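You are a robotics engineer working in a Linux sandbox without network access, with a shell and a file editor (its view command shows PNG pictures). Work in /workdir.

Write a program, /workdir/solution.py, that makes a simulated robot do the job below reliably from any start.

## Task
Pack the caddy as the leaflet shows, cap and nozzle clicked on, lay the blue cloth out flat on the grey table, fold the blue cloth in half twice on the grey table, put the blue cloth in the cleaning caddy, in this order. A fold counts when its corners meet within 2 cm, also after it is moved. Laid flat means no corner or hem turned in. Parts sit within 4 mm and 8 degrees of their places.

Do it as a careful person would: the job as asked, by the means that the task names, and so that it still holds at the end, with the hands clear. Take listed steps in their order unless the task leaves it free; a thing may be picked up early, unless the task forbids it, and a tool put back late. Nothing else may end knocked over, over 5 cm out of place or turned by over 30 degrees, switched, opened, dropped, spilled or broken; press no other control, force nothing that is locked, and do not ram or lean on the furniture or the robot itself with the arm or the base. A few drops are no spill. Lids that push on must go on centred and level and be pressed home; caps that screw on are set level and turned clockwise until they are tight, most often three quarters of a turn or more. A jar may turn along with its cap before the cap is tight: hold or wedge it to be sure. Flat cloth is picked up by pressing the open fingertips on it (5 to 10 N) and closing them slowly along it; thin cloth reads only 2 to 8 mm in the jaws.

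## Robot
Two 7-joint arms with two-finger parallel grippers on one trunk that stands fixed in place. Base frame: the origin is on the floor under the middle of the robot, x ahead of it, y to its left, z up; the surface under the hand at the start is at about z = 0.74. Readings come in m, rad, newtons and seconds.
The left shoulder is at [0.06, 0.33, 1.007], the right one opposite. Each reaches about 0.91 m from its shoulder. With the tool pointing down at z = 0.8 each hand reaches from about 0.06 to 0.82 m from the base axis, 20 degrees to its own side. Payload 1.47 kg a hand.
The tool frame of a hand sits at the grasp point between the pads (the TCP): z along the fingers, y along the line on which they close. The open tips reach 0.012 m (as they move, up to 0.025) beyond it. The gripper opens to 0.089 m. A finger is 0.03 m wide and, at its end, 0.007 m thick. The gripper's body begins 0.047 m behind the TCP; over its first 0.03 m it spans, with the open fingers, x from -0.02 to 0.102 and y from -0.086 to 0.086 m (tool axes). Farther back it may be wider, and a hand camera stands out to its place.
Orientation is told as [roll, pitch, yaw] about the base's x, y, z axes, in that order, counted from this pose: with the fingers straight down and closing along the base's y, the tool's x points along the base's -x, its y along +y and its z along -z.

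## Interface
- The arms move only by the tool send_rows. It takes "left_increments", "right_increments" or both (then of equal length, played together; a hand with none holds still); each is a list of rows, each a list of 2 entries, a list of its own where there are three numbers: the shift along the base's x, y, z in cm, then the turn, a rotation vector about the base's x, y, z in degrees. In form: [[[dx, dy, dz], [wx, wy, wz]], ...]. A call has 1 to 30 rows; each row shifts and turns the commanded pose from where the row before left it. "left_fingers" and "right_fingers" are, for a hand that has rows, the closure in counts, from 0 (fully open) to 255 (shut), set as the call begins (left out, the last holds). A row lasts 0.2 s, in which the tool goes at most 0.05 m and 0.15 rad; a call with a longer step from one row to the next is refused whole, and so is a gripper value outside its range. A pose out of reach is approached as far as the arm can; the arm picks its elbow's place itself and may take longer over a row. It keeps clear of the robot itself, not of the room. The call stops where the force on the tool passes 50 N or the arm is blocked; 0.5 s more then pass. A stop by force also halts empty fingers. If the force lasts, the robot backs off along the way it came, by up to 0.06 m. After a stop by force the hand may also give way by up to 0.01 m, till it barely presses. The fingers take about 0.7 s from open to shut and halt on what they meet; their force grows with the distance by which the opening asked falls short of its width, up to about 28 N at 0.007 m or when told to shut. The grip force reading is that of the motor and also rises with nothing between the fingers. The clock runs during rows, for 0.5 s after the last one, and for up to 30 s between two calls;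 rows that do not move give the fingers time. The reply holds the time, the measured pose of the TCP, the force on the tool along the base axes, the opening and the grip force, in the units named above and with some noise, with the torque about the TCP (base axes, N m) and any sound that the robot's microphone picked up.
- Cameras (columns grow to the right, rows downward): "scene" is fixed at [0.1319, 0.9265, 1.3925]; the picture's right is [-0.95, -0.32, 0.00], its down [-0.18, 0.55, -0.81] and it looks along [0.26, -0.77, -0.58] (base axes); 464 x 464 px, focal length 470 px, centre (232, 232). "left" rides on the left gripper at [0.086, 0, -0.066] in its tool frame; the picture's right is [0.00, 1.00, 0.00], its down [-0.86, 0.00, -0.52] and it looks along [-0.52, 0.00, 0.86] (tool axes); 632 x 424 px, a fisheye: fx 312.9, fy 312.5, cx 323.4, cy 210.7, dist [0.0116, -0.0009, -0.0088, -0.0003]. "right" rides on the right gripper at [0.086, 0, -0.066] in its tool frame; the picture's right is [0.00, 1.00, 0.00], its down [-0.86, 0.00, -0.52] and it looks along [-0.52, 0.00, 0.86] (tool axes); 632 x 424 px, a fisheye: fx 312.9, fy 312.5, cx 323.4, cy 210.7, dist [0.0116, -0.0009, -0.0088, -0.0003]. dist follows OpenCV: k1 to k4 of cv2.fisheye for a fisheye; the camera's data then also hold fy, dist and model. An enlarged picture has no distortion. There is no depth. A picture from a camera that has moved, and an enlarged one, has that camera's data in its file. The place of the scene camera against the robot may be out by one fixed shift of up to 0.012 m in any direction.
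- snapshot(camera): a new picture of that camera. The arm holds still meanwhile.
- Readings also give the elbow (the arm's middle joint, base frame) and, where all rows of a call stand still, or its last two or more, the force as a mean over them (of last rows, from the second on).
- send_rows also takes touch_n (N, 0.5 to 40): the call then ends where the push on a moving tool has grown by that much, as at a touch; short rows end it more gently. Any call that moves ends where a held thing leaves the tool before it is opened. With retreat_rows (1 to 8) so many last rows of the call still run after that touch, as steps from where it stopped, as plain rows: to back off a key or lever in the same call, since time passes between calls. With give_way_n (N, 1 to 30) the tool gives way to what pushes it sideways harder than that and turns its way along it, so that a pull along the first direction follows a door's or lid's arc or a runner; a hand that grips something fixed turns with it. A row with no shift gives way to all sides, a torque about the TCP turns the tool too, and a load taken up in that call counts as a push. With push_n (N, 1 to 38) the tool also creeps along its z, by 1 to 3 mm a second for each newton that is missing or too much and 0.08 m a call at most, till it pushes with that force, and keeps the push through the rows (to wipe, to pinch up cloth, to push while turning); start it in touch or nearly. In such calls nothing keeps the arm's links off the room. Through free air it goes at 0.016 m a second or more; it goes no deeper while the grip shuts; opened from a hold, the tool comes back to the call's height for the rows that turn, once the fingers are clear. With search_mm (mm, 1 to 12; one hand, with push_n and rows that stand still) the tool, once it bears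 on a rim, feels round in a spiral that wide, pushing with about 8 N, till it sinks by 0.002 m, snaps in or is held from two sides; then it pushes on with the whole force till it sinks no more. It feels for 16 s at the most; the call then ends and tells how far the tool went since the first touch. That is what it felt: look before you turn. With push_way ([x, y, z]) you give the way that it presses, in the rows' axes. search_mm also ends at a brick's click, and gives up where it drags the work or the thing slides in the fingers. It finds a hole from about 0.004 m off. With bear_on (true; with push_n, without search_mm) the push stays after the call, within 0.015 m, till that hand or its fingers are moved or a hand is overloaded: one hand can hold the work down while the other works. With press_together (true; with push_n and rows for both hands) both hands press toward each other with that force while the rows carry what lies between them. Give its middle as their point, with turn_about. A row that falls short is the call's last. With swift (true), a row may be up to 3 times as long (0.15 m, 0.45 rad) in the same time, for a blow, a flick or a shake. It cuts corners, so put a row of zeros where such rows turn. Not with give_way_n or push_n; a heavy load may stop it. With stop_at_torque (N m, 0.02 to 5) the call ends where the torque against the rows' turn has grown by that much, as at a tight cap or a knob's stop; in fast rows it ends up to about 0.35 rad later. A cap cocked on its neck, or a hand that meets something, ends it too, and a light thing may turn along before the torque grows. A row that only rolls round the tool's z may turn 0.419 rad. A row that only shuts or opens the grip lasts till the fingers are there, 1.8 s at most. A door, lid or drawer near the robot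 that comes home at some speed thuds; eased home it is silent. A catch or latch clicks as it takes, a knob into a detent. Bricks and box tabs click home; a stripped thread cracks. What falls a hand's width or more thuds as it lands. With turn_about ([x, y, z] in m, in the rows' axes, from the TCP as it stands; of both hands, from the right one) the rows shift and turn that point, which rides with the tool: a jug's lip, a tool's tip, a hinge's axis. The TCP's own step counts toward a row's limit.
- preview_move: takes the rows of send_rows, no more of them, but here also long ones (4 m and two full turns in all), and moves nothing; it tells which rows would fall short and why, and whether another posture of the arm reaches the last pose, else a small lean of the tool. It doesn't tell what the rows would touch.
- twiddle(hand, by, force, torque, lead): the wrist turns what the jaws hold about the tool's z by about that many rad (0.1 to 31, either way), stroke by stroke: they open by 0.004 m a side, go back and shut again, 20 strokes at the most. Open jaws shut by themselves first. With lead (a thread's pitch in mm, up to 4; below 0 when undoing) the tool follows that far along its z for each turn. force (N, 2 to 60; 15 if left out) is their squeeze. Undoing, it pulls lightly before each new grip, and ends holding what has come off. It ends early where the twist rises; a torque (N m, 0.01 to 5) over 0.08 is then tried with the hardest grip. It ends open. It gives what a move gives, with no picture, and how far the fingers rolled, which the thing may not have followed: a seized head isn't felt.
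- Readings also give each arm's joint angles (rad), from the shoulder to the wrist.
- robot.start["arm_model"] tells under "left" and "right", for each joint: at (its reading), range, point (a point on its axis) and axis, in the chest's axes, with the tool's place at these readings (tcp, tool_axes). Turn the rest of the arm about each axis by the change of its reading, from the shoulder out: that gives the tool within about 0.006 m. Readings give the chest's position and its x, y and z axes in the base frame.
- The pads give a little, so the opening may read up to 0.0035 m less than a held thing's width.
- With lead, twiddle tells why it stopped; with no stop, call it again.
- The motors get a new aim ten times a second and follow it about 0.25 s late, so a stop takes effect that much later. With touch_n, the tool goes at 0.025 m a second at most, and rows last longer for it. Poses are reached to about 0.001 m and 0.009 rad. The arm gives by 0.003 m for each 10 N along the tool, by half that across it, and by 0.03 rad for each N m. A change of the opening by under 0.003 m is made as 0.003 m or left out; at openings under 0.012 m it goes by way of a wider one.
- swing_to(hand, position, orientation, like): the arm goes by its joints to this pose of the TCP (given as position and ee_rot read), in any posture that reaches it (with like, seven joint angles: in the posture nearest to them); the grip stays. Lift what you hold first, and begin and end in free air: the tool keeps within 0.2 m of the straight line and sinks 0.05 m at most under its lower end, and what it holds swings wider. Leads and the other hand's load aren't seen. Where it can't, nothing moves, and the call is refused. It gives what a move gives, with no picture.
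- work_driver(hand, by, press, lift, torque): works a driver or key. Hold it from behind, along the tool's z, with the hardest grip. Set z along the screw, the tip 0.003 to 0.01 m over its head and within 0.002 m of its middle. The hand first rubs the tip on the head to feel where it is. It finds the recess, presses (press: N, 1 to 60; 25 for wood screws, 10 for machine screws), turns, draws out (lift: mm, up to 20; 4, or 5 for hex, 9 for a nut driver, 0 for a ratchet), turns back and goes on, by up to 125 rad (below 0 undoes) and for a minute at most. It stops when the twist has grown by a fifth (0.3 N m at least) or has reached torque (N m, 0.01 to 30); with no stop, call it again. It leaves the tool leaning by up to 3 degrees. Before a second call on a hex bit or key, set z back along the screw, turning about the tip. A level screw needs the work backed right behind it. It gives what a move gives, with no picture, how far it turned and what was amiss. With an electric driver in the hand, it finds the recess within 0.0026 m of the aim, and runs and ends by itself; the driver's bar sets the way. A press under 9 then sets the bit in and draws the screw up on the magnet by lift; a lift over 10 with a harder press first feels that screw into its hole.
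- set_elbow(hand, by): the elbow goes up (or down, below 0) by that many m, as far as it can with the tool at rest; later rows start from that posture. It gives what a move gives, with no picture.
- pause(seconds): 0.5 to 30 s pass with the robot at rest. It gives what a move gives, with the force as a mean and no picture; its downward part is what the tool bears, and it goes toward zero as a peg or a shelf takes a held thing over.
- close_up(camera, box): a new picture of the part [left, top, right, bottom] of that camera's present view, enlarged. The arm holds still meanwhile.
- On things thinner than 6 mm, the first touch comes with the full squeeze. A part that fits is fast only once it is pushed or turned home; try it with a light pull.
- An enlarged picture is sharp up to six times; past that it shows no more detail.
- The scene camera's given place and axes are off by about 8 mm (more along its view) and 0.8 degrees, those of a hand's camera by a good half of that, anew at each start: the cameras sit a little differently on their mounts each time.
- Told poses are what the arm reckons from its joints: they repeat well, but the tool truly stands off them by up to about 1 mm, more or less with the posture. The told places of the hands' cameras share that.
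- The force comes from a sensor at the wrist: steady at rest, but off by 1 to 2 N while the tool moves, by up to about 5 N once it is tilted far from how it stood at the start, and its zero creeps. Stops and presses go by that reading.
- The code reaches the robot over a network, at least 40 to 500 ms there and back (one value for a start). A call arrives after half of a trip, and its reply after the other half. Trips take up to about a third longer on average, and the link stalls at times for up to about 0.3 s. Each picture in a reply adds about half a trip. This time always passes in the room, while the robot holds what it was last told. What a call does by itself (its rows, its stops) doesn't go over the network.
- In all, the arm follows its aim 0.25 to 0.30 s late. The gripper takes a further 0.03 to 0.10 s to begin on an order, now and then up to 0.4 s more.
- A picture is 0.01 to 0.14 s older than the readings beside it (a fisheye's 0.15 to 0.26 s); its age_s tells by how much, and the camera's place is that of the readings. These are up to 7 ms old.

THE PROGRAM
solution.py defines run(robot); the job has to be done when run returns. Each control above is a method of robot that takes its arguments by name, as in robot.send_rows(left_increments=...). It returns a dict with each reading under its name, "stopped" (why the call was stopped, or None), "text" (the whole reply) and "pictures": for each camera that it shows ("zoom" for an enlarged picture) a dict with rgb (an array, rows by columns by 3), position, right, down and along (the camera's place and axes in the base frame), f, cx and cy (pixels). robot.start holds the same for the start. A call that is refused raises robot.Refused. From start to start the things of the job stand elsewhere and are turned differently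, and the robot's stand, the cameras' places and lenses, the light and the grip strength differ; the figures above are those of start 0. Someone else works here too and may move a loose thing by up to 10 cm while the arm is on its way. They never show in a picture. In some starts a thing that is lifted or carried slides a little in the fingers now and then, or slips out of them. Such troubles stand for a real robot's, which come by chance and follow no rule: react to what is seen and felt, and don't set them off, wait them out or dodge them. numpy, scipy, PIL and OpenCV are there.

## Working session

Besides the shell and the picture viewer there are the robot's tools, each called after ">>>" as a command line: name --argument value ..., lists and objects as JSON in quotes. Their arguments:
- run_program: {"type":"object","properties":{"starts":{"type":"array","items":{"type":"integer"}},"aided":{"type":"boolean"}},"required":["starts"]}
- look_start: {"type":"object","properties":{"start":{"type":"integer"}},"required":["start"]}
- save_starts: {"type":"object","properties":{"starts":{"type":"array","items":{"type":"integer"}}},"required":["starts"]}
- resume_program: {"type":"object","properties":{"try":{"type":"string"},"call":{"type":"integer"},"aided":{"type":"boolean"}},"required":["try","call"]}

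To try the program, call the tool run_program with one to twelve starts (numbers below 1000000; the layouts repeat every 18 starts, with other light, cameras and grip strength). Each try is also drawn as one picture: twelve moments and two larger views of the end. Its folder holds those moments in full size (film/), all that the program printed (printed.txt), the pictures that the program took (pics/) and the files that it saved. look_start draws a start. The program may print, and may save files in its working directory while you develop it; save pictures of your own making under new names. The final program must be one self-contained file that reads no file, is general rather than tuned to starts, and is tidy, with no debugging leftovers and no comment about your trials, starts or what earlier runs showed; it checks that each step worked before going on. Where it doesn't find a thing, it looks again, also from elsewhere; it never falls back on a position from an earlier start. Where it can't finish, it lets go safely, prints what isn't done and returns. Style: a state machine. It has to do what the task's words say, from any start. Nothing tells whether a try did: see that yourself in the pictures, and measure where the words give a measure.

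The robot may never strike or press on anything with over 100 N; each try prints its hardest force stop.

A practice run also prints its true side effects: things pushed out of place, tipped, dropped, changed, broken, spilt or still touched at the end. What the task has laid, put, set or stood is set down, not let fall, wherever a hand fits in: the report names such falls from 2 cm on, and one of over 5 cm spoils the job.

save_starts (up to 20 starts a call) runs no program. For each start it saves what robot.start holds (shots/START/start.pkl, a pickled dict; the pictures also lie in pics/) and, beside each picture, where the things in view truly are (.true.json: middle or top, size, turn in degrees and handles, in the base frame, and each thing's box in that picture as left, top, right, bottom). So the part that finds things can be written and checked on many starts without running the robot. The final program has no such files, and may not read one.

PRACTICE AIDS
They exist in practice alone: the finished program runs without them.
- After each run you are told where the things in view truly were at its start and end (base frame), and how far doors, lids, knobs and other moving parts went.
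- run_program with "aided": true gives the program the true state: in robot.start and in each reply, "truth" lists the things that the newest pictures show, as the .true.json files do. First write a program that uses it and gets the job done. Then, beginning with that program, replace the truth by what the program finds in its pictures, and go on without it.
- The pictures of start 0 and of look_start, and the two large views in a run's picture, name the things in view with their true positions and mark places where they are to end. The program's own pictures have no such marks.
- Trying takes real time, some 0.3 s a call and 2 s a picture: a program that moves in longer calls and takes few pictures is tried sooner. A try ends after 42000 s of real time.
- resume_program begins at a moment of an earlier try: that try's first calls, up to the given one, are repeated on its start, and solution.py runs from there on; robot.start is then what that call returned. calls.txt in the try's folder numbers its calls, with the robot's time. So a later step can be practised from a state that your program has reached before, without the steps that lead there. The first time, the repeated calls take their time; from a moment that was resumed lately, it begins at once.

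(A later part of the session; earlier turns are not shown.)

```bash
cd /workdir; cat src/f_cloth.py
```

```text
# ---------------------------------------------------------------- the cloth

CLOTH_SIDE, CLOTH_LEVEL = 0.347, TABLE + 0.002


@dataclass
class Corner:
    """A corner of the cloth's outline: the two edges that leave it, clockwise and counter-clockwise round the cloth,
    how far they run straight, and how much it looks like a corner of the hem that lies flat."""
    point: np.ndarray
    edges: np.ndarray
    runs: np.ndarray
    score: float

    @property
    def outward(self):
        return -unit(self.edges.sum(0))

    def hem(self, direction):
        """Of its two edges the one that runs most nearly that way, and that edge's outward normal."""
        along = self.edges[(self.edges @ direction).argmax()]
        return along, np.cross(along, UP) * np.sign(np.cross(along, UP) @ self.outward)


def fit_line(points):
    """A point on the best line through the points, and its direction from the first to the last."""
    middle = points.mean(0)
    along = np.linalg.svd(points - middle, full_matrices=False)[2][0]
    return middle, along if along @ (points[-1] - points[0]) > 0 else -along


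def meeting_point(first, second):
    (a, along_a), (b, along_b) = first, second
    return a + along_a * np.cross(b - a, along_b)[2] / (np.cross(along_a, along_b)[2] or 1e-9)


class Outline:
    """The cloth's outline in a picture, laid on the table: counter-clockwise, a point to the millimetre."""

    def __init__(self, view, level=CLOTH_LEVEL):
        self.view = view
        blue = cv2.morphologyEx(np.uint8(view.coloured("blue") & ~view.fingers), cv2.MORPH_OPEN, np.ones((3, 3)))
        contours = cv2.findContours(blue, cv2.RETR_EXTERNAL, cv2.CHAIN_APPROX_NONE)[0]
        pixels = max(contours, key=cv2.contourArea, default=np.zeros((1, 1, 2), int))[:, 0]
        unseen = cv2.dilate(np.uint8(np.pad(view.fingers, 1, constant_values=True)), np.ones((9, 9)))[1:-1, 1:-1]
        points = np.c_[view.on_level(gaussian_filter1d(np.float64(pixels), 1.5, axis=0, mode="wrap"), level),
                       unseen[pixels[:, 1], pixels[:, 0]]]
        area = cv2.contourArea(np.float32(points[:, :2]), oriented=True)
        points = np.r_[points, points[:1]][::1 if area > 0 else -1]
        walked = np.r_[0, np.cumsum(np.minimum(np.linalg.norm(np.diff(points[:, :2], axis=0), axis=1), 0.01))]
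        points = np.column_stack([np.interp(np.arange(0, walked[-1] + 1e-9, 0.001), walked, column) for column in points.T])
        self.points, self.seen, self.area = points[:, :3], points[:, 3] < 0.5, abs(area)

    def stretch(self, start, first, last):
        """The points from so many millimetres along the outline to so many, either way."""
        steps = (start + np.arange(first, last, np.sign(last - first))) % len(self.points)
        return self.points[steps][self.seen[steps]]

    def corner_at(self, index, near=4, far=22):
        sides = [self.stretch(index, way * near, way * far) for way in (-1, 1)]
        if min(len(side) for side in sides) < 0.4 * (far - near):
            return None
        lines = [fit_line(side) for side in sides]
        point, edges = meeting_point(*lines), np.array([along for _, along in lines])
        runs = []
        for way, along in zip((-1, 1), edges):
            away = self.stretch(index, way * near, way * 120) - point
            astray = np.abs(np.cross(away, along)[:, 2]) > 0.0012 + 0.08 * (away @ along)
            runs.append(away[np.r_[astray, True].argmax() - 1] @ along * ~astray[0])
        blunt = np.linalg.norm(self.points[index] - point) - 2 * self.view.grain(point)
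        shares = np.array(list(product(np.linspace(0.004, 0.03, 6), repeat=2)))
        shade = self.view.sample(self.view.rgb[..., 2], point + shares[shares.sum(1) < 0.045] @ edges)
        self.debug = (np.degrees(angle(*edges)), 1000 * blunt, np.nanstd(shade) / np.nanmean(shade), np.nanmean(shade))
        score = (1 - abs(angle(*edges) - np.pi / 2) / 0.6 - max(blunt, 0) / 0.004 - 4 * np.nanstd(shade) / np.nanmean(shade)
                 - np.clip(1 - np.array(runs) / 0.045, 0, 1).sum())
        corner = Corner(point, edges, np.array(runs), score)
        corner.debug = self.debug
        return corner

    @cached_property
    def corners(self):
        """The places where the outline turns by about a right angle, the best first."""
        before, after = (unit(way * (np.roll(self.points, -9 * way, 0) - self.points)) for way in (-1, 1))
        turning = np.arctan2(np.cross(before, after)[:, 2], (before * after).sum(1)) * self.seen
        peaks = np.flatnonzero((turning > 0.75) & (turning == maximum_filter1d(turning, 21, mode="wrap")))
        found = [self.corner_at(index) for index in peaks]
        return sorted((corner for corner in found if corner and corner.score > -2), key=lambda corner: -corner.score)

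    def index_of(self, point):
        return int(np.linalg.norm(self.points - point, axis=1).argmin())

    def corner_near(self, point, outward, within):
        """The best corner near that point which faces about that way."""
        near = [corner for corner in self.corners
                if np.linalg.norm((corner.point - point)[:2]) < within and angle(corner.outward, outward) < 0.7]
        return max(near, key=lambda corner: corner.score - 25 * np.linalg.norm((corner.point - point)[:2]), default=None)

    def square_corner(self, expected, within):
        """Where two straight sides would meet near the expected corner, whether or not its tip is curled."""
        near = np.linalg.norm(self.points - expected.point, axis=1) < within + 0.03
        corner = self.corner_at(int(np.where(near, self.points @ expected.outward, -9).argmax()), 20, 60) if near.any() else None
        fits = corner and np.linalg.norm(corner.point - expected.point) < within and abs(corner.edges[0] @ corner.edges[1]) < 0.3
        return corner if fits else None

    @cached_property
    def quad(self):
        """The outline taken as four straight sides, if it is all in view."""
        if self.area < 0.01 or self.seen.mean() < 0.9:
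            return None
        box = cv2.boxPoints(cv2.minAreaRect(np.float32(self.points[:, :2])))
        ends = np.sort([(self.points[:, :2] @ way).argmax() for way in box - box.mean(0)])
        lengths = (np.roll(ends, -1) - ends) % len(self.points)
        sides = [self.stretch(end, 3, max(length - 3, 4)) for end, length in zip(ends, lengths)]
        if min(len(side) for side in sides) < 60:
            return None
        lines = [fit_line(side[len(side) // 8:-len(side) // 8]) for side in sides]
        points = np.array([meeting_point(lines[i - 1], lines[i]) for i in range(4)])
        dents = [np.cross(along, side - middle)[:, 2].max() for side, (middle, along) in zip(sides, lines)]
        return Quad(points, self.points[ends], np.array(dents))


@dataclass
class Quad:
    """Four sides, counter-clockwise: where they meet, the outline's tips there, and how far each is dented."""
    points: np.ndarray
    tips: np.ndarray
    dents: np.ndarray

    @property
    def centre(self):
        return self.points.mean(0)

    @property
    def lengths(self):
        return np.linalg.norm(np.roll(self.points, -1, 0) - self.points, axis=1)

    def corner(self, direction):
        """The corner that lies most nearly that way from the middle."""
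        i = int((unit(self.points - self.centre) @ direction).argmax())
        return Corner(self.points[i], unit(self.points[[i - 1, (i + 1) % 4]] - self.points[i]), np.zeros(2), 1.0)

    def normal(self, direction):
        """The outward normal of the side that faces most nearly that way."""
        normals = unit(np.cross(np.roll(self.points, -1, 0) - self.points, UP))
        return normals[(normals @ direction).argmax()]

    def measures(self, long, short, within):
        expected = np.array([long, short] * 2)
        return min(np.abs(self.lengths - sides).max() for sides in (expected, expected[::-1])) < within

    @property
    def is_flat(self):
        return self.measures(CLOTH_SIDE, CLOTH_SIDE, 0.016) and self.dents.max() < 0.011


# ---------------------------------------------------------------- how to handle the cloth

HANG, LOW = 1.12, TABLE + 0.0275
LAYING = [(-0.2335, HANG), (-0.2235, 1.085), (-0.1735, 1.045), (0.0915, 0.82), (0.1315, 0.804)]
HALVING = [(0, HANG + 0.005), (0, HANG - 0.002), (-0.01, 1.085), (-0.06, 1.045), (-0.2, 0.915), (-0.16, 0.885),
           (-0.12, 0.845)]
TAKE_FROM_SIDE, TAKE_APART = 0.014, 0.127
STOWING = [(-0.16, 1.04), (-0.16, 1.0), (-0.13, 0.975), (-0.07, 0.94), (0.088, 0.825), (0.118, 0.8)]


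@dataclass
class Hem:
    """A hem stretched between the hands: a point that its middle passes over, the direction to the left hand,
    its outward normal, and half the distance between the hands."""
    middle: np.ndarray
    line: np.ndarray
    out: np.ndarray
    half: float = 0.157

    def routes(self, stations):
        """Both hands' poses, cameras inward, at stations given as (distance outward, height)."""
        def pose(side, along, z):
            p = at_height(self.middle + side * self.half * self.line + along * self.out, z)
            reaching = np.clip(2.5 * (np.hypot(p[0], p[1] - 0.33 * side) - 0.6) + z - HANG, 0, 0.4)
            return p, turn([0, -reaching, 0]) @ tool_axes(azimuth_of(-side * self.line))

        return {hand: [pose(side, *station) for station in stations] for hand, side in SIDE.items()}

    def border(self, first, last):
        """Points round the ground that the cloth covers between two stations."""
        points = box_points((first, last), (-CLOTH_SIDE / 2, CLOTH_SIDE / 2), (0, 0), 0.02)
        return self.middle + points @ [self.out, self.line, UP]


def pinch_pose(point, along, out, gap=0.04, outside=0.005, camera=1):
    """Fingers astride the hem that leaves a corner that way, the outer one on the table."""
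    return at_height(point + 0.018 * along - (gap / 2 - outside) * out, LOW), tool_axes(azimuth_of(camera * along))


def by_tip(tip, R, gap, side):
    """The tool's place when the end of the pad on that side is at the tip."""
    return tip - tip_length(gap) * R[:, 2] - gap / 2 * R[:, 1] * np.sign(R[:, 1] @ side)


def side_by_side(corner, end, open_side):
    """For each hand, its place on the end of a strip and its camera's direction, away from the other hand."""
    first = "left" if open_side[1] > 0 else "right"
    return {first: (corner - TAKE_FROM_SIDE * open_side, open_side),
            other(first): (corner - (TAKE_FROM_SIDE + TAKE_APART) * open_side, -open_side)}


class ClothPlanner:
    """Chooses where on the table the cloth is handled, and from which side."""

    def __init__(self, body, room):
        self.arms, self.room = body.arms, room
        heights = room.heights(with_cloth=False)
        self.obstacles = Obstacles(heights)
        bare = np.uint8((heights < TABLE + 0.004) & (GRID[..., 0] < FAR_EDGE - 0.05))
        self.free = CELL * (cv2.distanceTransform(bare, cv2.DIST_L2, 5) - cv2.distanceTransform(1 - bare, cv2.DIST_L2, 5))

    def ease(self, options, gap=0.05, apart=0.0):
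        """For each option, a route for each hand in it: the joints' slack, less where a hand comes too near something
        or the arms too near each other; below zero it can't be done."""
        fingers, rest = hand_shape(0.0, gap)
        eases, spines = [], []
        for hand in options[0]:
            p, R = (np.array(column) for column in zip(*(pose for option in options for pose in option[hand])))
            q = self.arms[hand].postures(p, R)
            clear = np.minimum(self.obstacles.clearance(p + 0.004 * UP, R, fingers, 0.0025),
                               self.obstacles.clearance(p, R, rest, 0.008))
            ease = np.where(clear > 0, np.minimum(self.arms[hand].slack(q), 0.3), -0.5).reshape(len(options), -1)
            wraps = (np.abs(np.diff(q[:, 6].reshape(ease.shape), axis=1)) > np.pi).any(1)
            eases.append(np.where(wraps, -0.5, ease.min(1)))
            spines.append(self.arms[hand].spine(q))
        if len(spines) == 2:
            distances = np.linalg.norm(spines[0][:, :, None] - spines[1][:, None], axis=-1)
            eases.append(8 * (distances.reshape(len(options), -1).min(1) - apart))
        return np.min(eases, axis=0)

    def room_for(self, points):
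        return float(look_up(self.free, points).min())

    def flat_place(self, way):
        """Where to lay the cloth, away from the robot (1) or towards it (-1), and how much room it has there."""
        hems = [Hem(np.array([x, y, TABLE]), heading(yaw + np.pi / 2), way * heading(yaw)) for x, y, yaw in
                product(np.arange(0.43, 0.545, 0.01), np.arange(-0.13, 0.17, 0.005), np.radians(range(-24, 25, 6)))]
        rooms = np.array([self.room_for(hem.border(-0.19, 0.18)) for hem in hems])
        merits = np.minimum(rooms, 0.035) - [0.08 * abs(hem.middle[0] - 0.46) + 0.03 * abs(hem.middle[1])
                                             + 0.015 * abs(hem.line[0]) for hem in hems]
        best = np.argsort(-merits)[:60]
        eases = self.ease([hems[i].routes(LAYING[::2] + [(0.185, 0.804)]) for i in best])
        i = best[np.argmax(merits[best] + 0.04 * eases - (eases < 0.03))]
        return hems[i], rooms[i]

    def strip_place(self, near):
        """Where the open side of the once folded cloth is to lie, so that the hands can then work side by side."""
        hems = []
        for x, y, turned in product(np.arange(0.41, 0.48, 0.015), near[1] + np.arange(-0.12, 0.091, 0.015),
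                                    np.radians(range(66, 85, 3))):
            out = -heading(turned)
            hems.append(Hem(np.array([x, y, TABLE]) + CLOTH_SIDE / 4 * out, heading(turned + np.pi / 2), out))
        rooms = np.array([self.room_for(hem.border(-0.2, 0.02)) for hem in hems])
        best = np.argsort(-np.minimum(rooms, 0.03), kind="stable")[:max((rooms > 0.02).sum(), 30)]
        hems, rooms = [hems[i] for i in best], rooms[best]
        halving = self.ease([hem.routes(HALVING[::2] + [(0.01, 0.81)]) for hem in hems], apart=0.15)
        quartering = self.ease([{hand: [(at_height(place + along * hem.line, z), tool_axes(azimuth_of(camera)))
                                        for along, z in ((-0.16, LOW), (0, 0.89), (0.19, LOW + 0.01))]
                                 for hand, (place, camera) in side_by_side(hem.middle, hem.line, hem.out).items()}
                                for hem in hems])
        merits = np.minimum(halving, quartering) + 8 * np.minimum(rooms, 0.03)
        return hems[merits.argmax()]
```

```bash
cd /workdir; cat src/h_fold.py
```

```text
# ---------------------------------------------------------------- folding the cloth

class Folder(Packer):
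    """The states that lay the cloth flat, fold it twice and put it in the caddy."""

    def __init__(self, robot):
        super().__init__(robot)
        self.hem = self.quad = self.grips = None
        self.cloth_centre, self.misleading, self.done = np.array([0.44, 0.0, TABLE]), [], []

    def after_packing(self):
        self.done.append("pack the caddy")
        if self.room.cloth.any():
            self.cloth_centre = GRID[self.room.cloth].mean(0)
        return self.find_corners

    def go(self, routes, step=Body.STEP, gap=None, **options):
        gaps = None if gap is None else dict.fromkeys(routes, gap)
        return self.body.follow(self.body.through(routes, step), gaps, **options)

    def shift(self, hands, shifts, step=Body.STEP, gap=None, **options):
        """Moves the hands through places that are given from where each of them is."""
        return self.go({hand: [(self.body.at(hand) + shift, None) for shift in shifts] for hand in hands}, step, gap, **options)

    def holds_cloth(self, hands):
        return all(self.body.gap(hand) > 0.0008 for hand in hands)

    def planner(self):
        return ClothPlanner(self.body, self.room)

    def outline(self, hand, point, radius):
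        return Outline(self.cameras.look(hand, point + radius * SPOKES, 0.0))

    def note_cloth(self, outline):
        """Takes the cloth's place from an outline, and tells whether that is where it was expected."""
        before = self.cloth_centre
        if outline.area > 0.005:
            self.cloth_centre = at_height(outline.points.mean(0), TABLE)
            self.room.cloth = paint(np.zeros(GRID.shape[:2], np.float32), outline.points, 1) > 0
        return outline.area > 0.005 and np.linalg.norm(self.cloth_centre - before) < 0.06

    def look_at_folded(self, radius):
        """The cloth's four sides as seen from straight above; the other hand meanwhile looks where the caddy is."""
        for _ in range(3):
            x, y, _ = self.cloth_centre
            caddy = self.room.slabs[CADDY].centre
            self.travel({"left": overhead(x, y, 0.99 + radius, 20), "right": overhead(caddy[0], min(caddy[1], y - 0.33))},
                        gaps=dict.fromkeys(HANDS, FULL_GAP))
            outline = self.outline("left", self.cloth_centre, radius)
            if outline.seen.mean() < 0.9:
                outline = Outline(self.cameras.look("left"))
            if self.note_cloth(outline):
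                break
        self.see_slab(CADDY, self.cameras.look("right"))
        return outline.quad

    def hover(self, poses, gap=FULL_GAP):
        return self.travel({hand: (at_height(p, 0.86), R) for hand, (p, R) in poses.items()}, gaps=dict.fromkeys(poses, gap))

    def see_corner(self, hand, corner, within=0.025):
        return self.outline(hand, corner.point, within + 0.045).corner_near(corner.point, corner.outward, within)

    def find_corners(self):
        """Looks at the crumpled cloth from both sides, and picks two corners that seem to share a hem."""
        self.attempt("find two corners of the cloth", 12)
        x, y, _ = self.cloth_centre
        self.room.cloth_top = TABLE + 0.075
        self.travel({hand: overhead(x, y + 0.15 * side, 1.14, 22) for hand, side in SIDE.items()},
                    gaps=dict.fromkeys(HANDS, FULL_GAP))
        wide = {hand: self.cameras.look(hand) for hand in HANDS}
        self.see_slab(CADDY, wide["right"])
        self.see_slab(BOARD, wide["left"])
        whole = max((Outline(view) for view in wide.values()), key=lambda outline: outline.area)
        if not self.note_cloth(whole):
            return self.find_corners if whole.area > 0.005 else self.find_cloth
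        planner = self.planner()
        places = {way: planner.flat_place(way) for way in (1, -1)}
        if places[1][1] < 0.006 and self.attempts["make room for the cloth"] < 1:
            return self.widen_gap
        outlines = {hand: Outline(self.cameras.look(hand, whole.points[::10], 0.02)) for hand in HANDS}
        pairs = [(self.pair_merit(outlines, left, right, way), way, {"left": left, "right": right})
                 for left, right, way in product(*(outlines[hand].corners[:7] for hand in HANDS), places)]
        for merit, way, corners in sorted(pairs, key=lambda pair: -pair[0])[:8]:
            grips = {hand: (corner, corner.edges[int(SIDE[hand] * way < 0)]) for hand, corner in corners.items()}
            hang = replace(places[way][0], half=0.135).routes(LAYING[:1])
            routes = {hand: [pinch_pose(corner.point, *corner.hem(along))] + hang[hand] for hand, (corner, along) in grips.items()}
            if merit > -1.5 and planner.ease([routes], 0.04, 0.12)[0] > 0.02:
                self.hem, self.grips = places[way][0], grips
                return self.lay_out
        self.grips = {hand: outline.corners for hand, outline in outlines.items()}
        return self.drag_cloth

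    def pair_merit(self, outlines, left, right, way):
        """How likely two corners are the ends of one hem that runs round the far (1) or the near side (-1)."""
        outline = outlines["left"]
        hem = way * (outline.index_of(left.point) - outline.index_of(right.point)) % len(outline.points) / 1000
        apart = left.point - right.point
        if np.linalg.norm(apart) < 0.14 or not 0.16 < hem < 0.45 or apart[1] < 0.03:
            return -9.0
        tried = sum(np.linalg.norm(corner.point - point) < 0.015 for corner in (left, right) for point in self.misleading)
        return left.score + right.score - 12 * max(abs(hem - 0.31) - 0.045, 0) - 0.5 * (way < 0) - 0.5 * tried

    def find_cloth(self):
        x, y = LOOKOUTS[self.attempt("find the cloth", 6) % len(LOOKOUTS)]
        self.note_cloth(Outline(self.look_down_on(x, y)))
        return self.find_corners

    def widen_gap(self):
        """Pushes the end of the board that is in the cloth's way a little aside."""
        self.attempt("make room for the cloth", 1)
        board = self.room.slabs[BOARD]
        x, y, _ = board.own(min(self.room.slabs[CADDY].place(CADDY.outline), key=lambda corner: -corner[1]))
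        ends = [board.place([0, along, 0]) for along in (0.11, -0.11)]
        self.push_board(np.sign(x), (0.11, -0.11)[int(np.argmin([end[1] for end in ends]))], 0.012 + 0.05)
        return self.find_corners

    def push_board(self, side, along, distance):
        """Pushes against one of the board's long sides with the shut fingers of the left hand."""
        board, arm = self.room.slabs[BOARD], self.body.arms["left"]
        p, push = at_height(board.place([side * 0.056, along, 0]), TABLE + 0.032), -side * heading(board.yaw)
        R = max((tool_axes(board.yaw + flip * np.pi / 2) for flip in (1, -1)), key=lambda R: arm.slack(arm.posture(p, R)))
        self.park("right")
        self.travel({"left": (p + 0.035 * UP, R)}, gaps={"left": 0})
        if not self.body.move("left", p, R, step=0.005, touch_n=4)["stopped"]:
            self.body.move("left", p + distance * push, R, step=0.005, touch_n=15)
        self.shift(["left"], [-0.008 * push, 0.06 * UP - 0.008 * push])

    def pinch(self, grips):
        """Pinches the hem beside each of these corners after a close look; gives the corners that are then held."""
        held = {}
        for gap, outside in ((0.04, 0.005), (0.05, 0.01), (0.06, 0.01)):
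            todo = {hand: grip for hand, grip in grips.items() if hand not in held}
            if not todo:
                break
            self.hover({hand: pinch_pose(corner.point, *corner.hem(along)) for hand, (corner, along) in todo.items()})
            seen = {hand: self.see_corner(hand, corner, 0.04 if gap > 0.04 else 0.025) for hand, (corner, _) in todo.items()}
            if None in seen.values():
                self.misleading += [todo[hand][0].point for hand in todo if seen[hand] is None]
                break
            grips = grips | {hand: (seen[hand], along) for hand, (_, along) in todo.items()}
            poses = {hand: pinch_pose(seen[hand].point, *seen[hand].hem(todo[hand][1]), gap, outside) for hand in todo}
            self.go({hand: [(p + 0.06 * UP, R), (p + 0.03 * UP, R), (p + 0.008 * UP, R)] for hand, (p, R) in poses.items()},
                    0.02, gap)
            self.go({hand: [pose] * 3 for hand, pose in poses.items()}, push_n=7)
            self.shift(todo, [0.0005 * UP] * 2, gap=0)
            held |= {hand: seen[hand] for hand in todo if self.holds_cloth([hand])}
            missed = [hand for hand in todo if hand not in held]
            if missed:
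                self.shift(missed, [0.02 * UP, 0.06 * UP], 0.02)
        return held

    def let_cloth_go(self, hands, out):
        """Opens while moving outward, so that the pinched pleat unrolls."""
        self.shift(hands, [0.05 * out, 0.05 * out + 0.03 * UP], 0.025, 0.05)

    def lay_out(self):
        """Lifts the cloth by two corners till it hangs free, and draws it out over the table."""
        self.attempt("lay the cloth flat", 7)
        held = self.pinch(self.grips)
        if len(held) < 2:
            self.misleading += [corner.point for hand, (corner, _) in self.grips.items() if hand not in held]
            self.shift(HANDS, [np.zeros(3), 0.01 * UP, 0.05 * UP], 0.02, 0.04)
            return self.find_corners
        hang = replace(self.hem, half=0.135).routes(LAYING[:1])
        self.go({hand: [(self.body.at(hand) + 0.05 * UP, None)] + hang[hand] for hand in HANDS})
        self.go(replace(self.hem, half=0.175).routes(LAYING[:1]), touch_n=2)
        return self.draw_out

    def draw_out(self):
        self.hem.half = np.linalg.norm(self.body.at("left") - self.body.at("right")) / 2 - 0.002
        self.go(self.hem.routes(LAYING), 0.035)
        self.let_cloth_go(HANDS, self.hem.out)
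        self.cloth_centre, self.misleading = self.hem.middle, []
        return self.check_flat

    def drag_cloth(self):
        """Drags the cloth a little way by one corner, so that others come to light or come free."""
        self.attempt("bring out two corners of the cloth", 4)
        planner, choices = self.planner(), []
        for hand, corners in self.grips.items():
            for corner, edge, way in product(corners[:4], (0, 1), SPOKES[::2]):
                p, R = pinch_pose(corner.point, *corner.hem(corner.edges[edge]))
                end = at_height(p + 0.2 * way, 0.8)
                ease = planner.ease([{hand: [(p, R), (at_height(p, 0.86), R), (end + 0.05 * way, R)]}], 0.04)[0]
                room = min(planner.room_for(np.linspace(p, end, 5)[2:] + 0.03 * way), end[0] - NEAR_EDGE - 0.03, 0.06)
                merit = (corner.score + 12 * room + 2 * np.linalg.norm(end - self.cloth_centre) - 9 * (ease < 0.03)
                         - 0.5 * sum(np.linalg.norm(corner.point - point) < 0.015 for point in self.misleading))
                choices.append((merit, hand, corner, corner.edges[edge], way))
        if not choices or max(choice[0] for choice in choices) < -4:
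            raise GiveUp("found no corner of the cloth to take")
        _, hand, corner, along, way = max(choices, key=lambda choice: choice[0])
        self.park(other(hand))
        if self.pinch({hand: (corner, along)}):
            self.shift([hand], [0.03 * UP, 0.06 * way + 0.09 * UP, 0.14 * way + 0.06 * UP, 0.2 * way + 0.025 * UP], 0.025)
            self.let_cloth_go([hand], 0.6 * corner.hem(along)[1])
            self.cloth_centre, self.misleading = self.cloth_centre + 0.08 * way, []
        else:
            self.misleading.append(corner.point)
        return self.find_corners

    def check_flat(self):
        self.quad = self.look_at_folded(0.24)
        if self.quad is None or not self.quad.is_flat:
            return self.find_corners
        self.room.cloth_top = TABLE + 0.03
        self.done = self.done[:1] + ["lay the cloth flat"]
        return self.first_fold

    def first_fold(self):
        """Lifts the cloth by its near hem and lays half of it down, turned so that the hands can later take an end."""
        self.attempt("fold the cloth", 4)
        out = self.quad.normal(-heading(0))
        line, planner = np.cross(out, UP), self.planner()
        self.hem = planner.strip_place(self.quad.centre)
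        corners = {hand: self.quad.corner(out + side * line) for hand, side in SIDE.items()}
        far = [self.quad.corner(side * line - out).point for side in SIDE.values()]
        self.shear = (corners["left"].point + corners["right"].point - far[0] - far[1]) @ unit(far[0] - far[1]) / 2
        held = self.pinch({hand: (corners[hand], -side * line) for hand, side in SIDE.items()})
        if len(held) < 2:
            self.shift(HANDS, [np.zeros(3), 0.01 * UP, 0.05 * UP], 0.02, 0.04)
            return self.check_flat
        self.hem.half = np.linalg.norm(self.body.at("left") - self.body.at("right")) / 2
        lifted = Hem(self.quad.centre, line, out, self.hem.half)
        routes = {hand: [(self.body.at(hand) + 0.03 * UP, None)] + route
                  for hand, route in lifted.routes([(0.07, 1.0), (0.04, HANG + 0.01)]).items()}
        start, swing = lifted.middle + 0.04 * out, np.arcsin(np.cross(line, self.hem.line)[2])
        swing = swing if line @ self.hem.line > 0 else np.sign(swing) * np.pi - swing
        for share in np.linspace(0, 1, 7)[1:]:
            R = turn(share * swing * UP)
            turned = Hem(start + share * (self.hem.middle - start), R @ line, R @ out, self.hem.half)
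            routes = {hand: routes[hand] + route for hand, route in turned.routes([(0, HANG + 0.01 - 0.005 * share)]).items()}
        self.go(routes, 0.035)
        self.body.still(HANDS, 2)
        self.go(self.hem.routes(HALVING[1:]), 0.03)
        return self.close_first_fold

    def close_first_fold(self):
        """Looks where the lower corners lie and brings the held ones down on them, sharing out the cloth's skew."""
        hem, targets = self.hem, {}
        for hand, side in SIDE.items():
            expected = Corner(hem.middle + side * CLOTH_SIDE / 2 * hem.line, np.array([-hem.out, -side * hem.line]), np.zeros(2), 0)
            seen = self.outline(hand, expected.point, 0.09).square_corner(expected, 0.05) or expected
            targets[hand] = seen.point + self.shear / 2 * (hem.line + side * hem.out)
        line = unit(at_height(targets["left"] - targets["right"], 0))
        self.hem = Hem((targets["left"] + targets["right"]) / 2, line, np.cross(line, UP) * np.sign(np.cross(line, UP) @ hem.out), hem.half)
        self.go(self.hem.routes([(-0.057, 0.825), (-0.045, 0.81)]), 0.02)
        self.let_cloth_go(HANDS, self.hem.out)
        self.cloth_centre = self.hem.middle - CLOTH_SIDE / 4 * self.hem.out
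        return self.check_first_fold

    def check_first_fold(self):
        self.quad = self.look_at_folded(0.22)
        if self.quad is None or not self.quad.measures(CLOTH_SIDE, CLOTH_SIDE / 2, 0.025):
            return self.find_corners
        self.done = self.done[:2] + ["fold the cloth once"]
        return self.second_fold

    def second_fold(self):
        """Ploughs up both layers at the end where the lower one stands out, and turns that end over."""
        self.attempt("fold the cloth again", 5)
        end = self.quad.normal(-np.copysign(1, self.shear) * self.hem.line)
        open_side, gap = self.quad.normal(self.hem.out), 0.048
        corner, target = self.quad.corner(open_side + 2 * end), self.quad.corner(open_side - 2 * end)
        across = np.cross(end, UP) * np.sign(np.cross(end, UP) @ open_side)
        lean = turn(np.radians(4) * np.cross(UP, end))

        def plough_poses(point):
            tips = {hand: (at_height(place + 0.005 * end, TABLE + 0.0003), lean @ tool_axes(azimuth_of(camera)))
                    for hand, (place, camera) in side_by_side(point, end, across).items()}
            return {hand: (by_tip(tip, R, gap, end), R) for hand, (tip, R) in tips.items()}

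        poses = plough_poses(corner.point)
        first = next(iter(poses))
        self.hover({hand: (p + (0.02 if hand == first else 0.1) * R[:, 0], R) for hand, (p, R) in poses.items()})
        seen = self.see_corner(first, corner)
        if seen is None:
            return self.check_first_fold
        poses = plough_poses(corner.point + end * ((seen.point - corner.point) @ end) * 0)
        self.go({hand: [(p + 0.07 * UP, R), (p + 0.012 * UP, R), (p + 0.003 * UP, R)] for hand, (p, R) in poses.items()}, 0.025, gap)
        if not all(self.body.is_at(hand, p + 0.003 * UP, R, 0.006) for hand, (p, R) in poses.items()):
            self.shift(HANDS, [0.08 * UP])
            return self.check_first_fold
        self.go({hand: [(p - 0.001 * UP, R)] * 3 for hand, (p, R) in poses.items()}, push_n=5)
        for share in (2 / 3, 1 / 3):
            self.shift(HANDS, [-gap / 6 * end], gap=share * gap, push_n=5)
        self.shift(HANDS, [-0.005 * end + 0.001 * UP] * 2, gap=0)
        if not self.holds_cloth(HANDS):
            self.shift(HANDS, [np.zeros(3), 0.02 * end + 0.01 * UP, 0.02 * end + 0.06 * UP], 0.02, 0.03)
            return self.check_first_fold
        self.grips = (first, corner, target, end, across)
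        return self.close_second_fold

    def close_second_fold(self):
        first, corner, target, end, across = self.grips
        beside = (self.body.at(first) - corner.point) @ across

        def way_to(point):
            return at_height(point + 0.047 * end + beside * across - self.body.at(first), 0)

        way = way_to(target.point)
        self.shift(HANDS, [share * way + z * UP for share, z in ((0.02, 0.02), (0.2, 0.09), (0.5, 0.12), (0.8, 0.075))], 0.025)
        target = self.see_corner(first, target, 0.03) or target
        self.lay_flap(way_to(target.point), end)
        self.cloth_centre = target.point + CLOTH_SIDE / 4 * (end - across)
        self.stack_side, self.open_side = unit(across - end), across
        return self.check_second_fold

    def lay_flap(self, way, end):
        way = way + (0.781 - self.body.at("left")[2]) * UP
        self.shift(HANDS, [way + 0.012 * end + 0.015 * UP, way], 0.02)
        self.shift(HANDS, [-0.065 * end, -0.07 * end + 0.03 * UP], 0.02, 0.03)
        self.go({hand: [(self.body.at(hand) + 0.06 * self.body.pose(hand)[1][:, 0] + 0.07 * UP, None)] for hand in HANDS})

    def check_second_fold(self):
        self.quad = self.look_at_folded(0.15)
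        if self.quad is None or not self.quad.measures(CLOTH_SIDE / 2, CLOTH_SIDE / 2, 0.025):
            return self.find_corners
        self.done = self.done[:3] + ["fold the cloth twice"]
        return self.take_folded

    def stowing(self, corner):
        """The poses that take the folded cloth by its open corner and draw it into the tray, corner first."""
        caddy, options = self.room.slabs[CADDY], []
        tray, p = caddy.place(CADDY.pockets[0].mean(0)), at_height(corner.point - 0.021 * corner.outward, TABLE + tip_length(0.07))
        for camera, x, y in product((1, -1), repeat=3):
            way = unit(caddy.place([x, y, 0]) - caddy.centre)
            R, turned = tool_axes(azimuth_of(camera * corner.outward)), tool_axes(azimuth_of(camera * way))
            route = [(p, R), (at_height(p - 0.12 * corner.outward, STOWING[0][1]), R)]
            options.append(({"right": route + [(at_height(tray + along * way, z), turned) for along, z in STOWING]}, way, y))
        eases = self.planner().ease([routes for routes, _, _ in options], 0.06)
        routes, way, _ = options[int(np.argmax(eases + [0.1 * (y > 0) for _, _, y in options] * (eases > 0.05)))]
        return routes["right"], way

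    def take_folded(self):
        """Pinches all four corners together from both sides."""
        self.attempt("pick up the folded cloth", 4)
        corner = self.quad.corner(self.stack_side)
        self.travel({"left": overhead(*LOOKOUTS[0])})
        self.hover({"right": self.stowing(corner)[0][0]})
        seen = self.see_corner("right", corner)
        if seen is None:
            return self.check_second_fold
        route, way = self.stowing(corner)
        p, R = route[0]
        self.go({"right": [(p + 0.06 * UP, R), (p + 0.012 * UP, R), (p + 0.003 * UP, R)]}, 0.025, 0.07)
        self.go({"right": [(p - 0.001 * UP, R)] * 3}, push_n=5)
        self.body.still(["right"], 2, {"right": 0.008}, push_n=5)
        self.go({"right": [(p + 0.03 * UP, R), (at_height(p - 0.08 * corner.outward, 0.91), R), route[1]]}, 0.03)
        self.grips = (route[2:], way)
        return self.stow_folded

    def stow_folded(self):
        route, way = self.grips
        self.body.follow({"right": self.body.rows_along("right", self.body.way_round("right", *route[0]), 0.035)})
        self.go({"right": route}, 0.025)
        self.shift(["right"], [0.01 * way, 0.01 * way + 0.03 * UP, 0.01 * way + 0.08 * UP], 0.025, 0.06)
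        self.cloth_centre = self.room.slabs[CADDY].place(CADDY.pockets[0].mean(0))
        return self.check_stowed

    def check_stowed(self):
        route, way = self.grips
        self.outline("right", route[-1][0], 0.07)
        p = at_height(route[-1][0] - 0.007 * way, 0.777)
        self.go({"right": [(p + 0.045 * UP, None), (p, None), (p, None), (p + 0.1 * UP, None)]}, 0.02, 0)
        self.travel({"right": overhead(*self.cloth_centre[:2], 1.08, 20)}, gaps={"right": FULL_GAP})
        self.outline("right", self.cloth_centre, 0.17)
        self.done.append("put the cloth in the caddy")
        return self.finish

    def finish(self):
        for hand in HANDS:
            self.park(hand)
```

```bash
cd /workdir; cat src/b_sight.py src/d_room.py
```

```text
# ---------------------------------------------------------------- the cameras

class View:
    """A picture with the geometry of the camera that took it; the grey table reads 1 in each colour."""

    def __init__(self, picture, tool=None, mount=np.zeros(6), grey=np.ones(3), gap=FULL_GAP):
        self.rgb = cv2.GaussianBlur(np.float32(picture["rgb"]), (0, 0), 0.7) / np.float32(grey)
        self.origin = np.array(picture["position"], float)
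        self.axes = np.array([picture["right"], picture["down"], picture["along"]], float)
        self.centre = np.array([picture["cx"], picture["cy"]], float)
        self.focal = np.array([picture["f"], picture.get("fy", picture["f"])], float)
        self.fisheye = np.array(picture["dist"], float) if picture.get("model") == "fisheye" else None
        self.size = np.array(self.rgb.shape[1::-1])
        self.tool, self.gap = tool, gap
        if tool is not None:
            self.origin = self.origin + tool[1] @ mount[:3]
            self.axes = self.axes @ turn(tool[1] @ mount[3:]).T

    def bend(self, theta):
        return theta * np.polyval(np.r_[self.fisheye[::-1], 1.0], theta ** 2)

    def pixels(self, points):
        q = (np.asarray(points, float) - self.origin) @ self.axes.T
        if self.fisheye is None:
            flat = q[..., :2] / np.maximum(q[..., 2:], 1e-3)
        else:
            radius = np.maximum(np.linalg.norm(q[..., :2], axis=-1, keepdims=True), 1e-9)
            flat = q[..., :2] / radius * self.bend(np.minimum(np.arctan2(radius, q[..., 2:]), 1.45))
        return self.centre + self.focal * flat

    def rays(self, pixels):
        flat = (np.asarray(pixels, float) - self.centre) / self.focal
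        if self.fisheye is not None:
            radius = np.maximum(np.linalg.norm(flat, axis=-1, keepdims=True), 1e-9)
            theta = radius.copy()
            for _ in range(4):
                theta += radius - self.bend(theta)
            flat = flat / radius * np.tan(np.minimum(theta, 1.5))
        return unit(np.concatenate([flat, np.ones_like(flat[..., :1])], axis=-1) @ self.axes)

    def on_level(self, pixels, z):
        rays = self.rays(pixels)
        return self.origin + rays * ((z - self.origin[2]) / np.minimum(rays[..., 2:], -1e-3))

    def sample(self, image, points):
        """The image's values where the points appear; not a number outside the picture."""
        pixels = np.float32(self.pixels(points))
        grid = pixels.reshape(-1, pixels.shape[-2], 2)
        values = cv2.remap(np.float32(image), grid[..., 0], grid[..., 1], cv2.INTER_LINEAR,
                           borderMode=cv2.BORDER_CONSTANT, borderValue=[np.nan] * 4)
        return values.reshape(pixels.shape[:-1] + image.shape[2:])

    def grain(self, point):
        """The width of a pixel at that point."""
        return float(np.linalg.norm(point - self.origin) / self.focal[0])

    @cached_property
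    def hsv(self):
        return cv2.cvtColor(self.rgb, cv2.COLOR_RGB2HSV)

    def coloured(self, name):
        hue, saturation, value = cv2.split(self.hsv)
        metre = self.focal[0] / max(self.origin[2] - 0.8, 0.08)
        if name == "dark":
            around = cv2.morphologyEx(value, cv2.MORPH_CLOSE, np.ones((int(0.035 * metre),) * 2))
            limit = 0.52 * np.minimum(around, 1.15 * np.median(value[self.on_table | (value > 0.5)]))
            return (value < limit) & (saturation * value < 0.09) & self.on_table
        if name == "white":
            around = cv2.morphologyEx(value, cv2.MORPH_OPEN, np.ones((int(0.04 * metre),) * 2))
            warm = (hue > 15) & (hue < 65) & (saturation > 0.08) & (value > 0.6)
            return (saturation < 0.24) & (warm | (value > 1.2 * np.maximum(around, 0.85)))
        (low, high), (pale, strong) = COLOURS[name]
        return ((hue - low) % 360 < high - low) & (saturation > pale) & (saturation < strong) & (value > 0.15)

    @cached_property
    def on_table(self):
        """Where the picture looks at the part of the table that the job is done on."""
        coarse = np.dstack(np.meshgrid(*(np.arange(1.5, length, 4) for length in self.size)))
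        x, y, _ = cv2.split(cv2.resize(np.float32(self.on_level(coarse, TABLE)), tuple(self.size)))
        return (x > NEAR_EDGE + 0.002) & (x < FAR_EDGE) & (np.abs(y) < 0.72)

    @cached_property
    def fingers(self):
        """Where the hand's own fingers and body stand in the picture."""
        mask = np.zeros(self.rgb.shape[:2], np.uint8)
        if self.tool is None:
            return mask > 0
        tip, inner = tip_length(self.gap), self.gap / 2
        boxes = [((inner, inner + 0.009), (tip - 0.042, tip)), ((inner, inner + 0.036), (tip - 0.075, tip - 0.04))]
        for side, (ys, zs) in product((-1, 1), boxes):
            corners = np.array(list(product((-0.016, 0.016), side * np.array(ys), zs)))
            pixels = self.pixels(self.tool[0] + corners @ self.tool[1].T)
            cv2.fillConvexPoly(mask, cv2.convexHull(np.int32(np.clip(pixels, -5000, 5000))), 1)
        return mask > 0


COLOURS = {"green": ((105, 158), (0.17, 1.1)), "red": ((-12, 14), (0.5, 1.1)), "blue": ((203, 235), (0.3, 1.1)),
           "tan": ((27, 46), (0.2, 0.44)), "wood": ((22, 64), (0.3, 0.75)), "yellow": ((37, 52), (0.72, 1.1))}


def table_grey(view):
    """The colour that the bare table has in a picture taken from above it."""
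    rgb = view.rgb[40:260, 120:-120].reshape(-1, 3)
    plain = rgb[(rgb.min(1) > 0.74 * rgb.max(1)) & (rgb.max(1) > 60)]
    chroma = plain / plain.sum(1, keepdims=True)
    off = np.linalg.norm(chroma - np.median(chroma, 0), axis=1)
    return np.median(plain[off <= np.median(off)], 0)


def across_view(view, points, tangents, outward):
    """Normals of edges as the camera sees them, to the side of outward."""
    normals = unit(np.cross(tangents, points - view.origin))
    return normals * np.sign((normals * outward).sum(-1, keepdims=True))


def edge_offsets(view, image, points, normals, reach):
    """How far along each normal the image falls most steeply, and by how much over three pixels."""
    grain = view.grain(points.mean(0))
    count = int(np.clip(2 * reach / grain, 8, 60))
    steps = np.linspace(-reach, reach, count + 1)
    probes = points[:, None] + steps[:, None] * normals[:, None]
    half = max(1.5 * grain, reach / count) * normals[:, None]
    fall = np.nan_to_num(view.sample(image, probes - half) - view.sample(image, probes + half))
    best = (fall * (1 - 0.4 * (steps / reach) ** 2)).argmax(1)
    rows, inner = np.arange(len(points)), np.clip(best, 1, count - 1)
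    before, peak, after = fall[rows, inner - 1], fall[rows, inner], fall[rows, inner + 1]
    fine = np.clip((before - after) / np.minimum(2 * (before - 2 * peak + after), -1e-6), -1, 1)
    return steps[inner] + fine * (steps[1] - steps[0]), np.where(best == inner, peak, 0.0)


def edge_equations(view, image, points, normals, pivot, reach, contrast=0.06):
    """Linear equations for the shift and turn that take a model's edges onto the picture's."""
    offsets, fall = edge_offsets(view, image, points, normals, reach)
    rays = unit(points + offsets[:, None] * normals - view.origin)
    planes = unit(normals - (normals * rays).sum(1, keepdims=True) * rays)
    rows = np.c_[planes, np.cross(points - pivot, planes)]
    return rows, ((view.origin - points) * planes).sum(1), np.clip(fall / contrast - 1, 0, 1)


def robust_solution(rows, misses, trust, scale, prior_rows, prior_misses):
    """Least squares that sets far misses aside; the priors are in units of their own spread."""
    step = np.zeros(rows.shape[1])
    for width in (4, 2, 1, 1, 1):
        weights = trust / (1 + ((misses - rows @ step) / (width * scale)) ** 2) ** 2 / (3 * scale) ** 2
        step = np.linalg.solve(rows.T @ (weights[:, None] * rows) + prior_rows.T @ prior_rows,
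                               rows.T @ (weights * misses) + prior_rows.T @ prior_misses)
    return step, float((trust * (np.abs(misses - rows @ step) < 2 * scale)).mean())


def finger_edges():
    """Points on the open fingers' outline in the tool frame, with the edges' directions and outsides."""
    edges = [((15, 51.7, -3), (15, 51.7, 8), (0, 1, 0)), ((15, 52.8, -26), (15, 52.8, -8), (0, 1, 0)),
             ((15, 47, 11.1), (15, 50.2, 11.1), (0, 0, 1)), ((-11, 44.35, 11.7), (9, 44.35, 11.7), (0, 0, 1)),
             ((-15.1, 44.35, -18), (-15.1, 44.35, 7), (-1, 0, 0))]
    rows = np.concatenate([np.c_[np.linspace(a, b, 10) / 1000, [np.subtract(b, a)] * 10, [n] * 10]
                           for a, b, n in edges])
    return np.split(np.r_[rows, rows * np.tile([1, -1, 1], 3)], 3, axis=1)


def rough_mount(view):
    """The camera's shift on its mount, from where the dark fingers stand in a whole picture."""
    p, R = view.tool
    points, tangents, outward = (a[::2] @ R.T for a in finger_edges())
    band = 0.0012 * across_view(view, p + points, tangents, outward)
    light = np.minimum(view.rgb.max(2), 0.6)
    shifts = np.array(list(product(np.arange(-0.018, 0.0181, 0.0015), repeat=3)))
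    places = p + points - (shifts @ R.T)[:, None]
    contrast = np.nan_to_num(view.sample(light, places + band) - view.sample(light, places - band))
    return np.r_[shifts[np.minimum(contrast, 0.25).sum(1).argmax()], np.zeros(3)]


def fine_mount(pictures, tool, mount, grey):
    """The camera's shift and turn on its mount, from enlarged pictures of the open fingers."""
    p, R = tool
    points, tangents, outward = (a @ R.T for a in finger_edges())
    spread, blur, met = np.r_[[0.02] * 3, [0.007] * 3, 0.0001], 0.0, 0.0
    for reach in (0.003, 0.002, 0.001, 0.0006, 0.0005):
        parts = []
        for picture in pictures:
            view = View(picture, tool, mount, grey)
            normals = across_view(view, p + points, tangents, outward)
            parts.append(edge_equations(view, -view.rgb.max(2), p + points, normals, view.origin, reach))
        rows, misses, trust = (np.concatenate(column) for column in zip(*parts))
        rows = np.c_[-rows[:, :3] @ R, -rows[:, 3:] @ R, np.ones(len(rows))]
        step, met = robust_solution(rows, misses - blur, trust, reach / 8, np.diag(1 / spread),
                                    -np.r_[mount, blur] / spread)
        mount, blur = mount + step[:6], blur + step[6]
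    return mount, met * len(pictures)


class Cameras:
    """The two hand cameras, with what has been learnt about how they sit and what colour they give."""

    def __init__(self, body):
        self.body, self.mounts, self.greys, self.lenses = body, {}, {}, {}

    def calibrate(self, hand):
        """Needs open fingers over the table; gives the whole view that it began with."""
        picture, tool = self.picture(hand), self.body.pose(hand)
        grey = table_grey(View(picture))
        mount = rough_mount(View(picture, tool, grey=grey))
        self.lenses[hand] = View(picture, tool, mount, grey)
        fingers = np.split(tool[0] + finger_edges()[0] @ tool[1].T, 2)
        mount, met = fine_mount([self.picture(hand, finger, 0.004) for finger in fingers], tool, mount, grey)
        self.mounts[hand], self.greys[hand], self.lenses[hand] = mount, grey, View(picture, tool, mount, grey)
        return self.lenses[hand], met

    def picture(self, hand, points=None, margin=0.0):
        """The whole picture, or an enlarged one of those points with a margin round them."""
        if points is not None:
            lens, (p, R) = self.lenses[hand], self.body.pose(hand)
            points = lens.tool[0] + (np.reshape(points, (-1, 3)) - p) @ R @ lens.tool[1].T
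            pixels = np.clip(lens.pixels(points), 0, lens.size)
            half = max(np.ptp(pixels, axis=0).max() / 2 + margin / lens.grain(points.mean(0)), 45)
            if half < lens.size[1] / 2:
                middle = np.clip((pixels.min(0) + pixels.max(0)) / 2, half, lens.size - half)
                box = [int(edge) for edge in np.r_[middle - half, middle - half] + [0, 0, int(2 * half), int(2 * half)]]
                return self.body.call("close_up", camera=hand, box=box)["pictures"]["zoom"]
        return self.body.call("snapshot", camera=hand)["pictures"][hand]

    def look(self, hand, points=None, margin=0.02):
        return View(self.picture(hand, points, margin), self.body.pose(hand), self.mounts[hand], self.greys[hand],
                    self.body.gap(hand))


# ---------------------------------------------------------------- what stands in the way

CELL = 0.0025
GRID = np.dstack([*np.meshgrid(np.arange(440) * CELL - 0.1, np.arange(760) * CELL - 1.0), np.full((760, 440), TABLE)])


def to_cells(points):
    return (np.asarray(points)[..., :2] - GRID[0, 0, :2]) / CELL


def look_up(image, points):
    cells = np.clip(np.rint(to_cells(points)), 0, np.array(image.shape[::-1]) - 1).astype(int)
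    return image[cells[..., 1], cells[..., 0]]


def paint(image, points, value):
    cv2.fillConvexPoly(image, cv2.convexHull(np.int32(16 * to_cells(points).reshape(-1, 2))), float(value), shift=4)
    return image


def widened(image, margin):
    width = 2 * round(margin / CELL) + 1
    shape = cv2.MORPH_ELLIPSE if width < 20 else cv2.MORPH_RECT
    return cv2.dilate(image, cv2.getStructuringElement(shape, (width, width)) if width > 3 else np.ones((3, 3)))


class Room:
    """What stands on the table, as far as it has been seen, and how high it reaches."""

    def __init__(self, shoulders):
        self.slabs, self.parts, self.packed = {}, {}, set()
        self.cloth, self.cloth_top = np.zeros(GRID.shape[:2], bool), TABLE + 0.075
        x, y = GRID[..., 0], GRID[..., 1]
        basket, desk = 0.1 * ((x > 0.69) & (y < -0.2)), 0.2 * ((x > 0.6) & (y < -0.7))
        robot = 0.33 * ((x < 0.03) & (np.abs(y) < 0.4))
        self.fixed = np.float32(TABLE + np.max([basket, desk, robot], axis=0))
        for shoulder in shoulders:
            paint(self.fixed, shoulder + 0.07 * SPOKES, 0.92)

    def lay(self, laid):
        """Notes a slab's new place; the packed parts go along with the caddy."""
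        old = self.slabs.get(laid.slab)
        for part in self.packed if laid.slab is CADDY else ():
            placed = self.parts[part]
            shift = laid.place(old.own(placed.centre)) - placed.centre
            self.parts[part] = placed.moved(shift * [1, 1, 0], turn((laid.yaw - old.yaw) * UP))
        self.slabs[laid.slab] = laid

    def doubt(self, placed):
        """How much it counts against a sighting that it is far from where the part was last seen, or from the board."""
        known = self.parts.get(placed.part, self.slabs.get(BOARD))
        return 0.0 if known is None else 0.6 * min(np.linalg.norm((placed.centre - known.centre)[:2]), 0.4) ** 1.5

    def floors(self):
        """The height of the table and of the wooden things on it."""
        image = np.full(GRID.shape[:2], TABLE, np.float32)
        for slab, laid in self.slabs.items():
            paint(image, laid.place(slab.outline), slab.top)
            for hollow in slab.pockets + [[x, y, 0] + radius * SPOKES for x, y, radius in slab.holes]:
                paint(image, laid.place(hollow), HOLE_FLOOR)
        return image

    def supports(self, point, radius):
        """The heights that a part near that point may rest at."""
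        around = point + radius * np.linspace(0, 1, 7)[:, None, None] * SPOKES
        heights = {round(float(height), 3) for height in np.unique(look_up(self.floors(), around))}
        return sorted(heights | (set(np.arange(TABLE + 0.01, self.cloth_top, 0.02)) if self.on_cloth(point) else set()))

    def on_cloth(self, point):
        return look_up(self.cloth, point + 0.03 * SPOKES).mean() > 0.45

    def bears(self, placed, within):
        """Whether there is something at the right height under the part's weight."""
        foot = placed.centre[2] - placed.part.rise(placed.axis)
        weight = placed.at(placed.part.length * (0.35 if placed.part is NOZZLE else 0.5))
        if placed.part is BRUSH and placed.axis[2] > 0.9 and abs(foot - HOLE_FLOOR) > 0.003:
            return False
        return self.on_cloth(weight) or bool((np.abs(np.array(self.supports(weight, within)) - foot) < 0.003).any())

    def heights(self, but=(), leaflet_from=0.74, with_cloth=True):
        leaflet = TABLE + np.clip(1.4 * (GRID[..., 0] - leaflet_from), 0, 0.3) * (GRID[..., 1] < 0.27)
        inward = CELL * cv2.distanceTransform(np.uint8(self.cloth), cv2.DIST_L2, 5)
        cloth = np.minimum(TABLE + 0.004 * self.cloth + 1.5 * inward, self.cloth_top if with_cloth else TABLE)
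        image = np.float32(np.max([self.floors(), self.fixed, leaflet, cloth], axis=0))
        for slab, laid in self.slabs.items():
            if slab.pegs:
                paint(image, min(laid.place(slab.pegs), key=lambda peg: peg[0]) + 0.004 * SPOKES, slab.top + 0.009)
        for rings in (placed.rings() for part, placed in self.parts.items() if part not in but):
            for pair in zip(rings, rings[1:]):
                image = np.maximum(image, paint(np.zeros_like(image), np.array(pair), np.max(pair, axis=(0, 1))[2]))
        return image

    def hides(self, view, but=None):
        """Where the packed parts stand in a picture."""
        covers = [self.parts[part].cover(view) for part in self.packed if part is not but]
        width = 2 * round(0.002 / view.grain(view.on_level(view.size / 2, TABLE))) + 1
        return cv2.dilate(np.uint8(np.any(covers + [0 * view.fingers], axis=0)), np.ones((width, width))) > 0

    def see_cloth(self, view):
        level = GRID + 0.015 * UP
        shown = view.sample(view.fingers, level) < 0.5
        blue = np.uint8(view.sample(view.coloured("blue") & view.on_table, level) > 0.5)
        self.cloth[shown] = cv2.morphologyEx(blue, cv2.MORPH_OPEN, np.ones((3, 3)))[shown] > 0


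def box_points(xs, ys, zs, spacing):
    return np.array(list(product(*(np.linspace(a, b, int(abs(b - a) / spacing) + 2) for a, b in (xs, ys, zs)))))


def hand_shape(narrow, wide):
    """Points on the fingers and on the rest of the hand, in the tool frame, over a range of openings."""
    tip, inner, outer = tip_length(narrow), narrow / 2, wide / 2
    fingers = box_points((-0.015, 0.015), (inner, outer + 0.0075), (tip - 0.04, tip), 0.009)
    rest = np.r_[box_points((-0.02, 0.02), (outer, outer + 0.042), (-0.075, tip - 0.046), 0.02),
                 box_points((-0.02, 0.102), (0.0, 0.025), (-0.09, -0.047), 0.024),
                 box_points((-0.038, 0.038), (0.0, 0.05), (-0.15, -0.08), 0.026),
                 box_points((-0.042, 0.042), (0.0, 0.04), (-0.29, -0.17), 0.03)]
    return tuple(np.r_[points, points * [1, -1, 1]] for points in (fingers, rest))


class Obstacles:
    """Heights round the table, widened by several margins, and how far a hand keeps above them."""

    def __init__(self, heights):
        self.maps = {margin: widened(heights, margin) for margin in (0.0025, 0.008, 0.02, 0.045)}

    def above(self, points, margin):
        return (points[..., 2] - look_up(self.maps[margin], points)).min(-1)

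    def clearance(self, p, R, points, margin):
        """For each pose, the least height over the obstacles of points that ride with the tool."""
        return self.above(p[:, None] + points @ R.transpose(0, 2, 1), margin)

    def arm_clearance(self, arm, q):
        """The least height over the obstacles of the forearm and of the wrist with its motors."""
        _, _, joints, axes = arm.forward(np.nan_to_num(q))
        wrist, across = joints[:, 5], 0.08 * axes[:, 5]
        ends = (joints[:, 3], wrist), (joints[:, 6] - 0.06 * axes[:, 6], wrist), (wrist - across, wrist + across)
        return self.above(np.concatenate([np.linspace(*pair, 4, axis=1) for pair in ends], axis=1), 0.045) - 0.055
```

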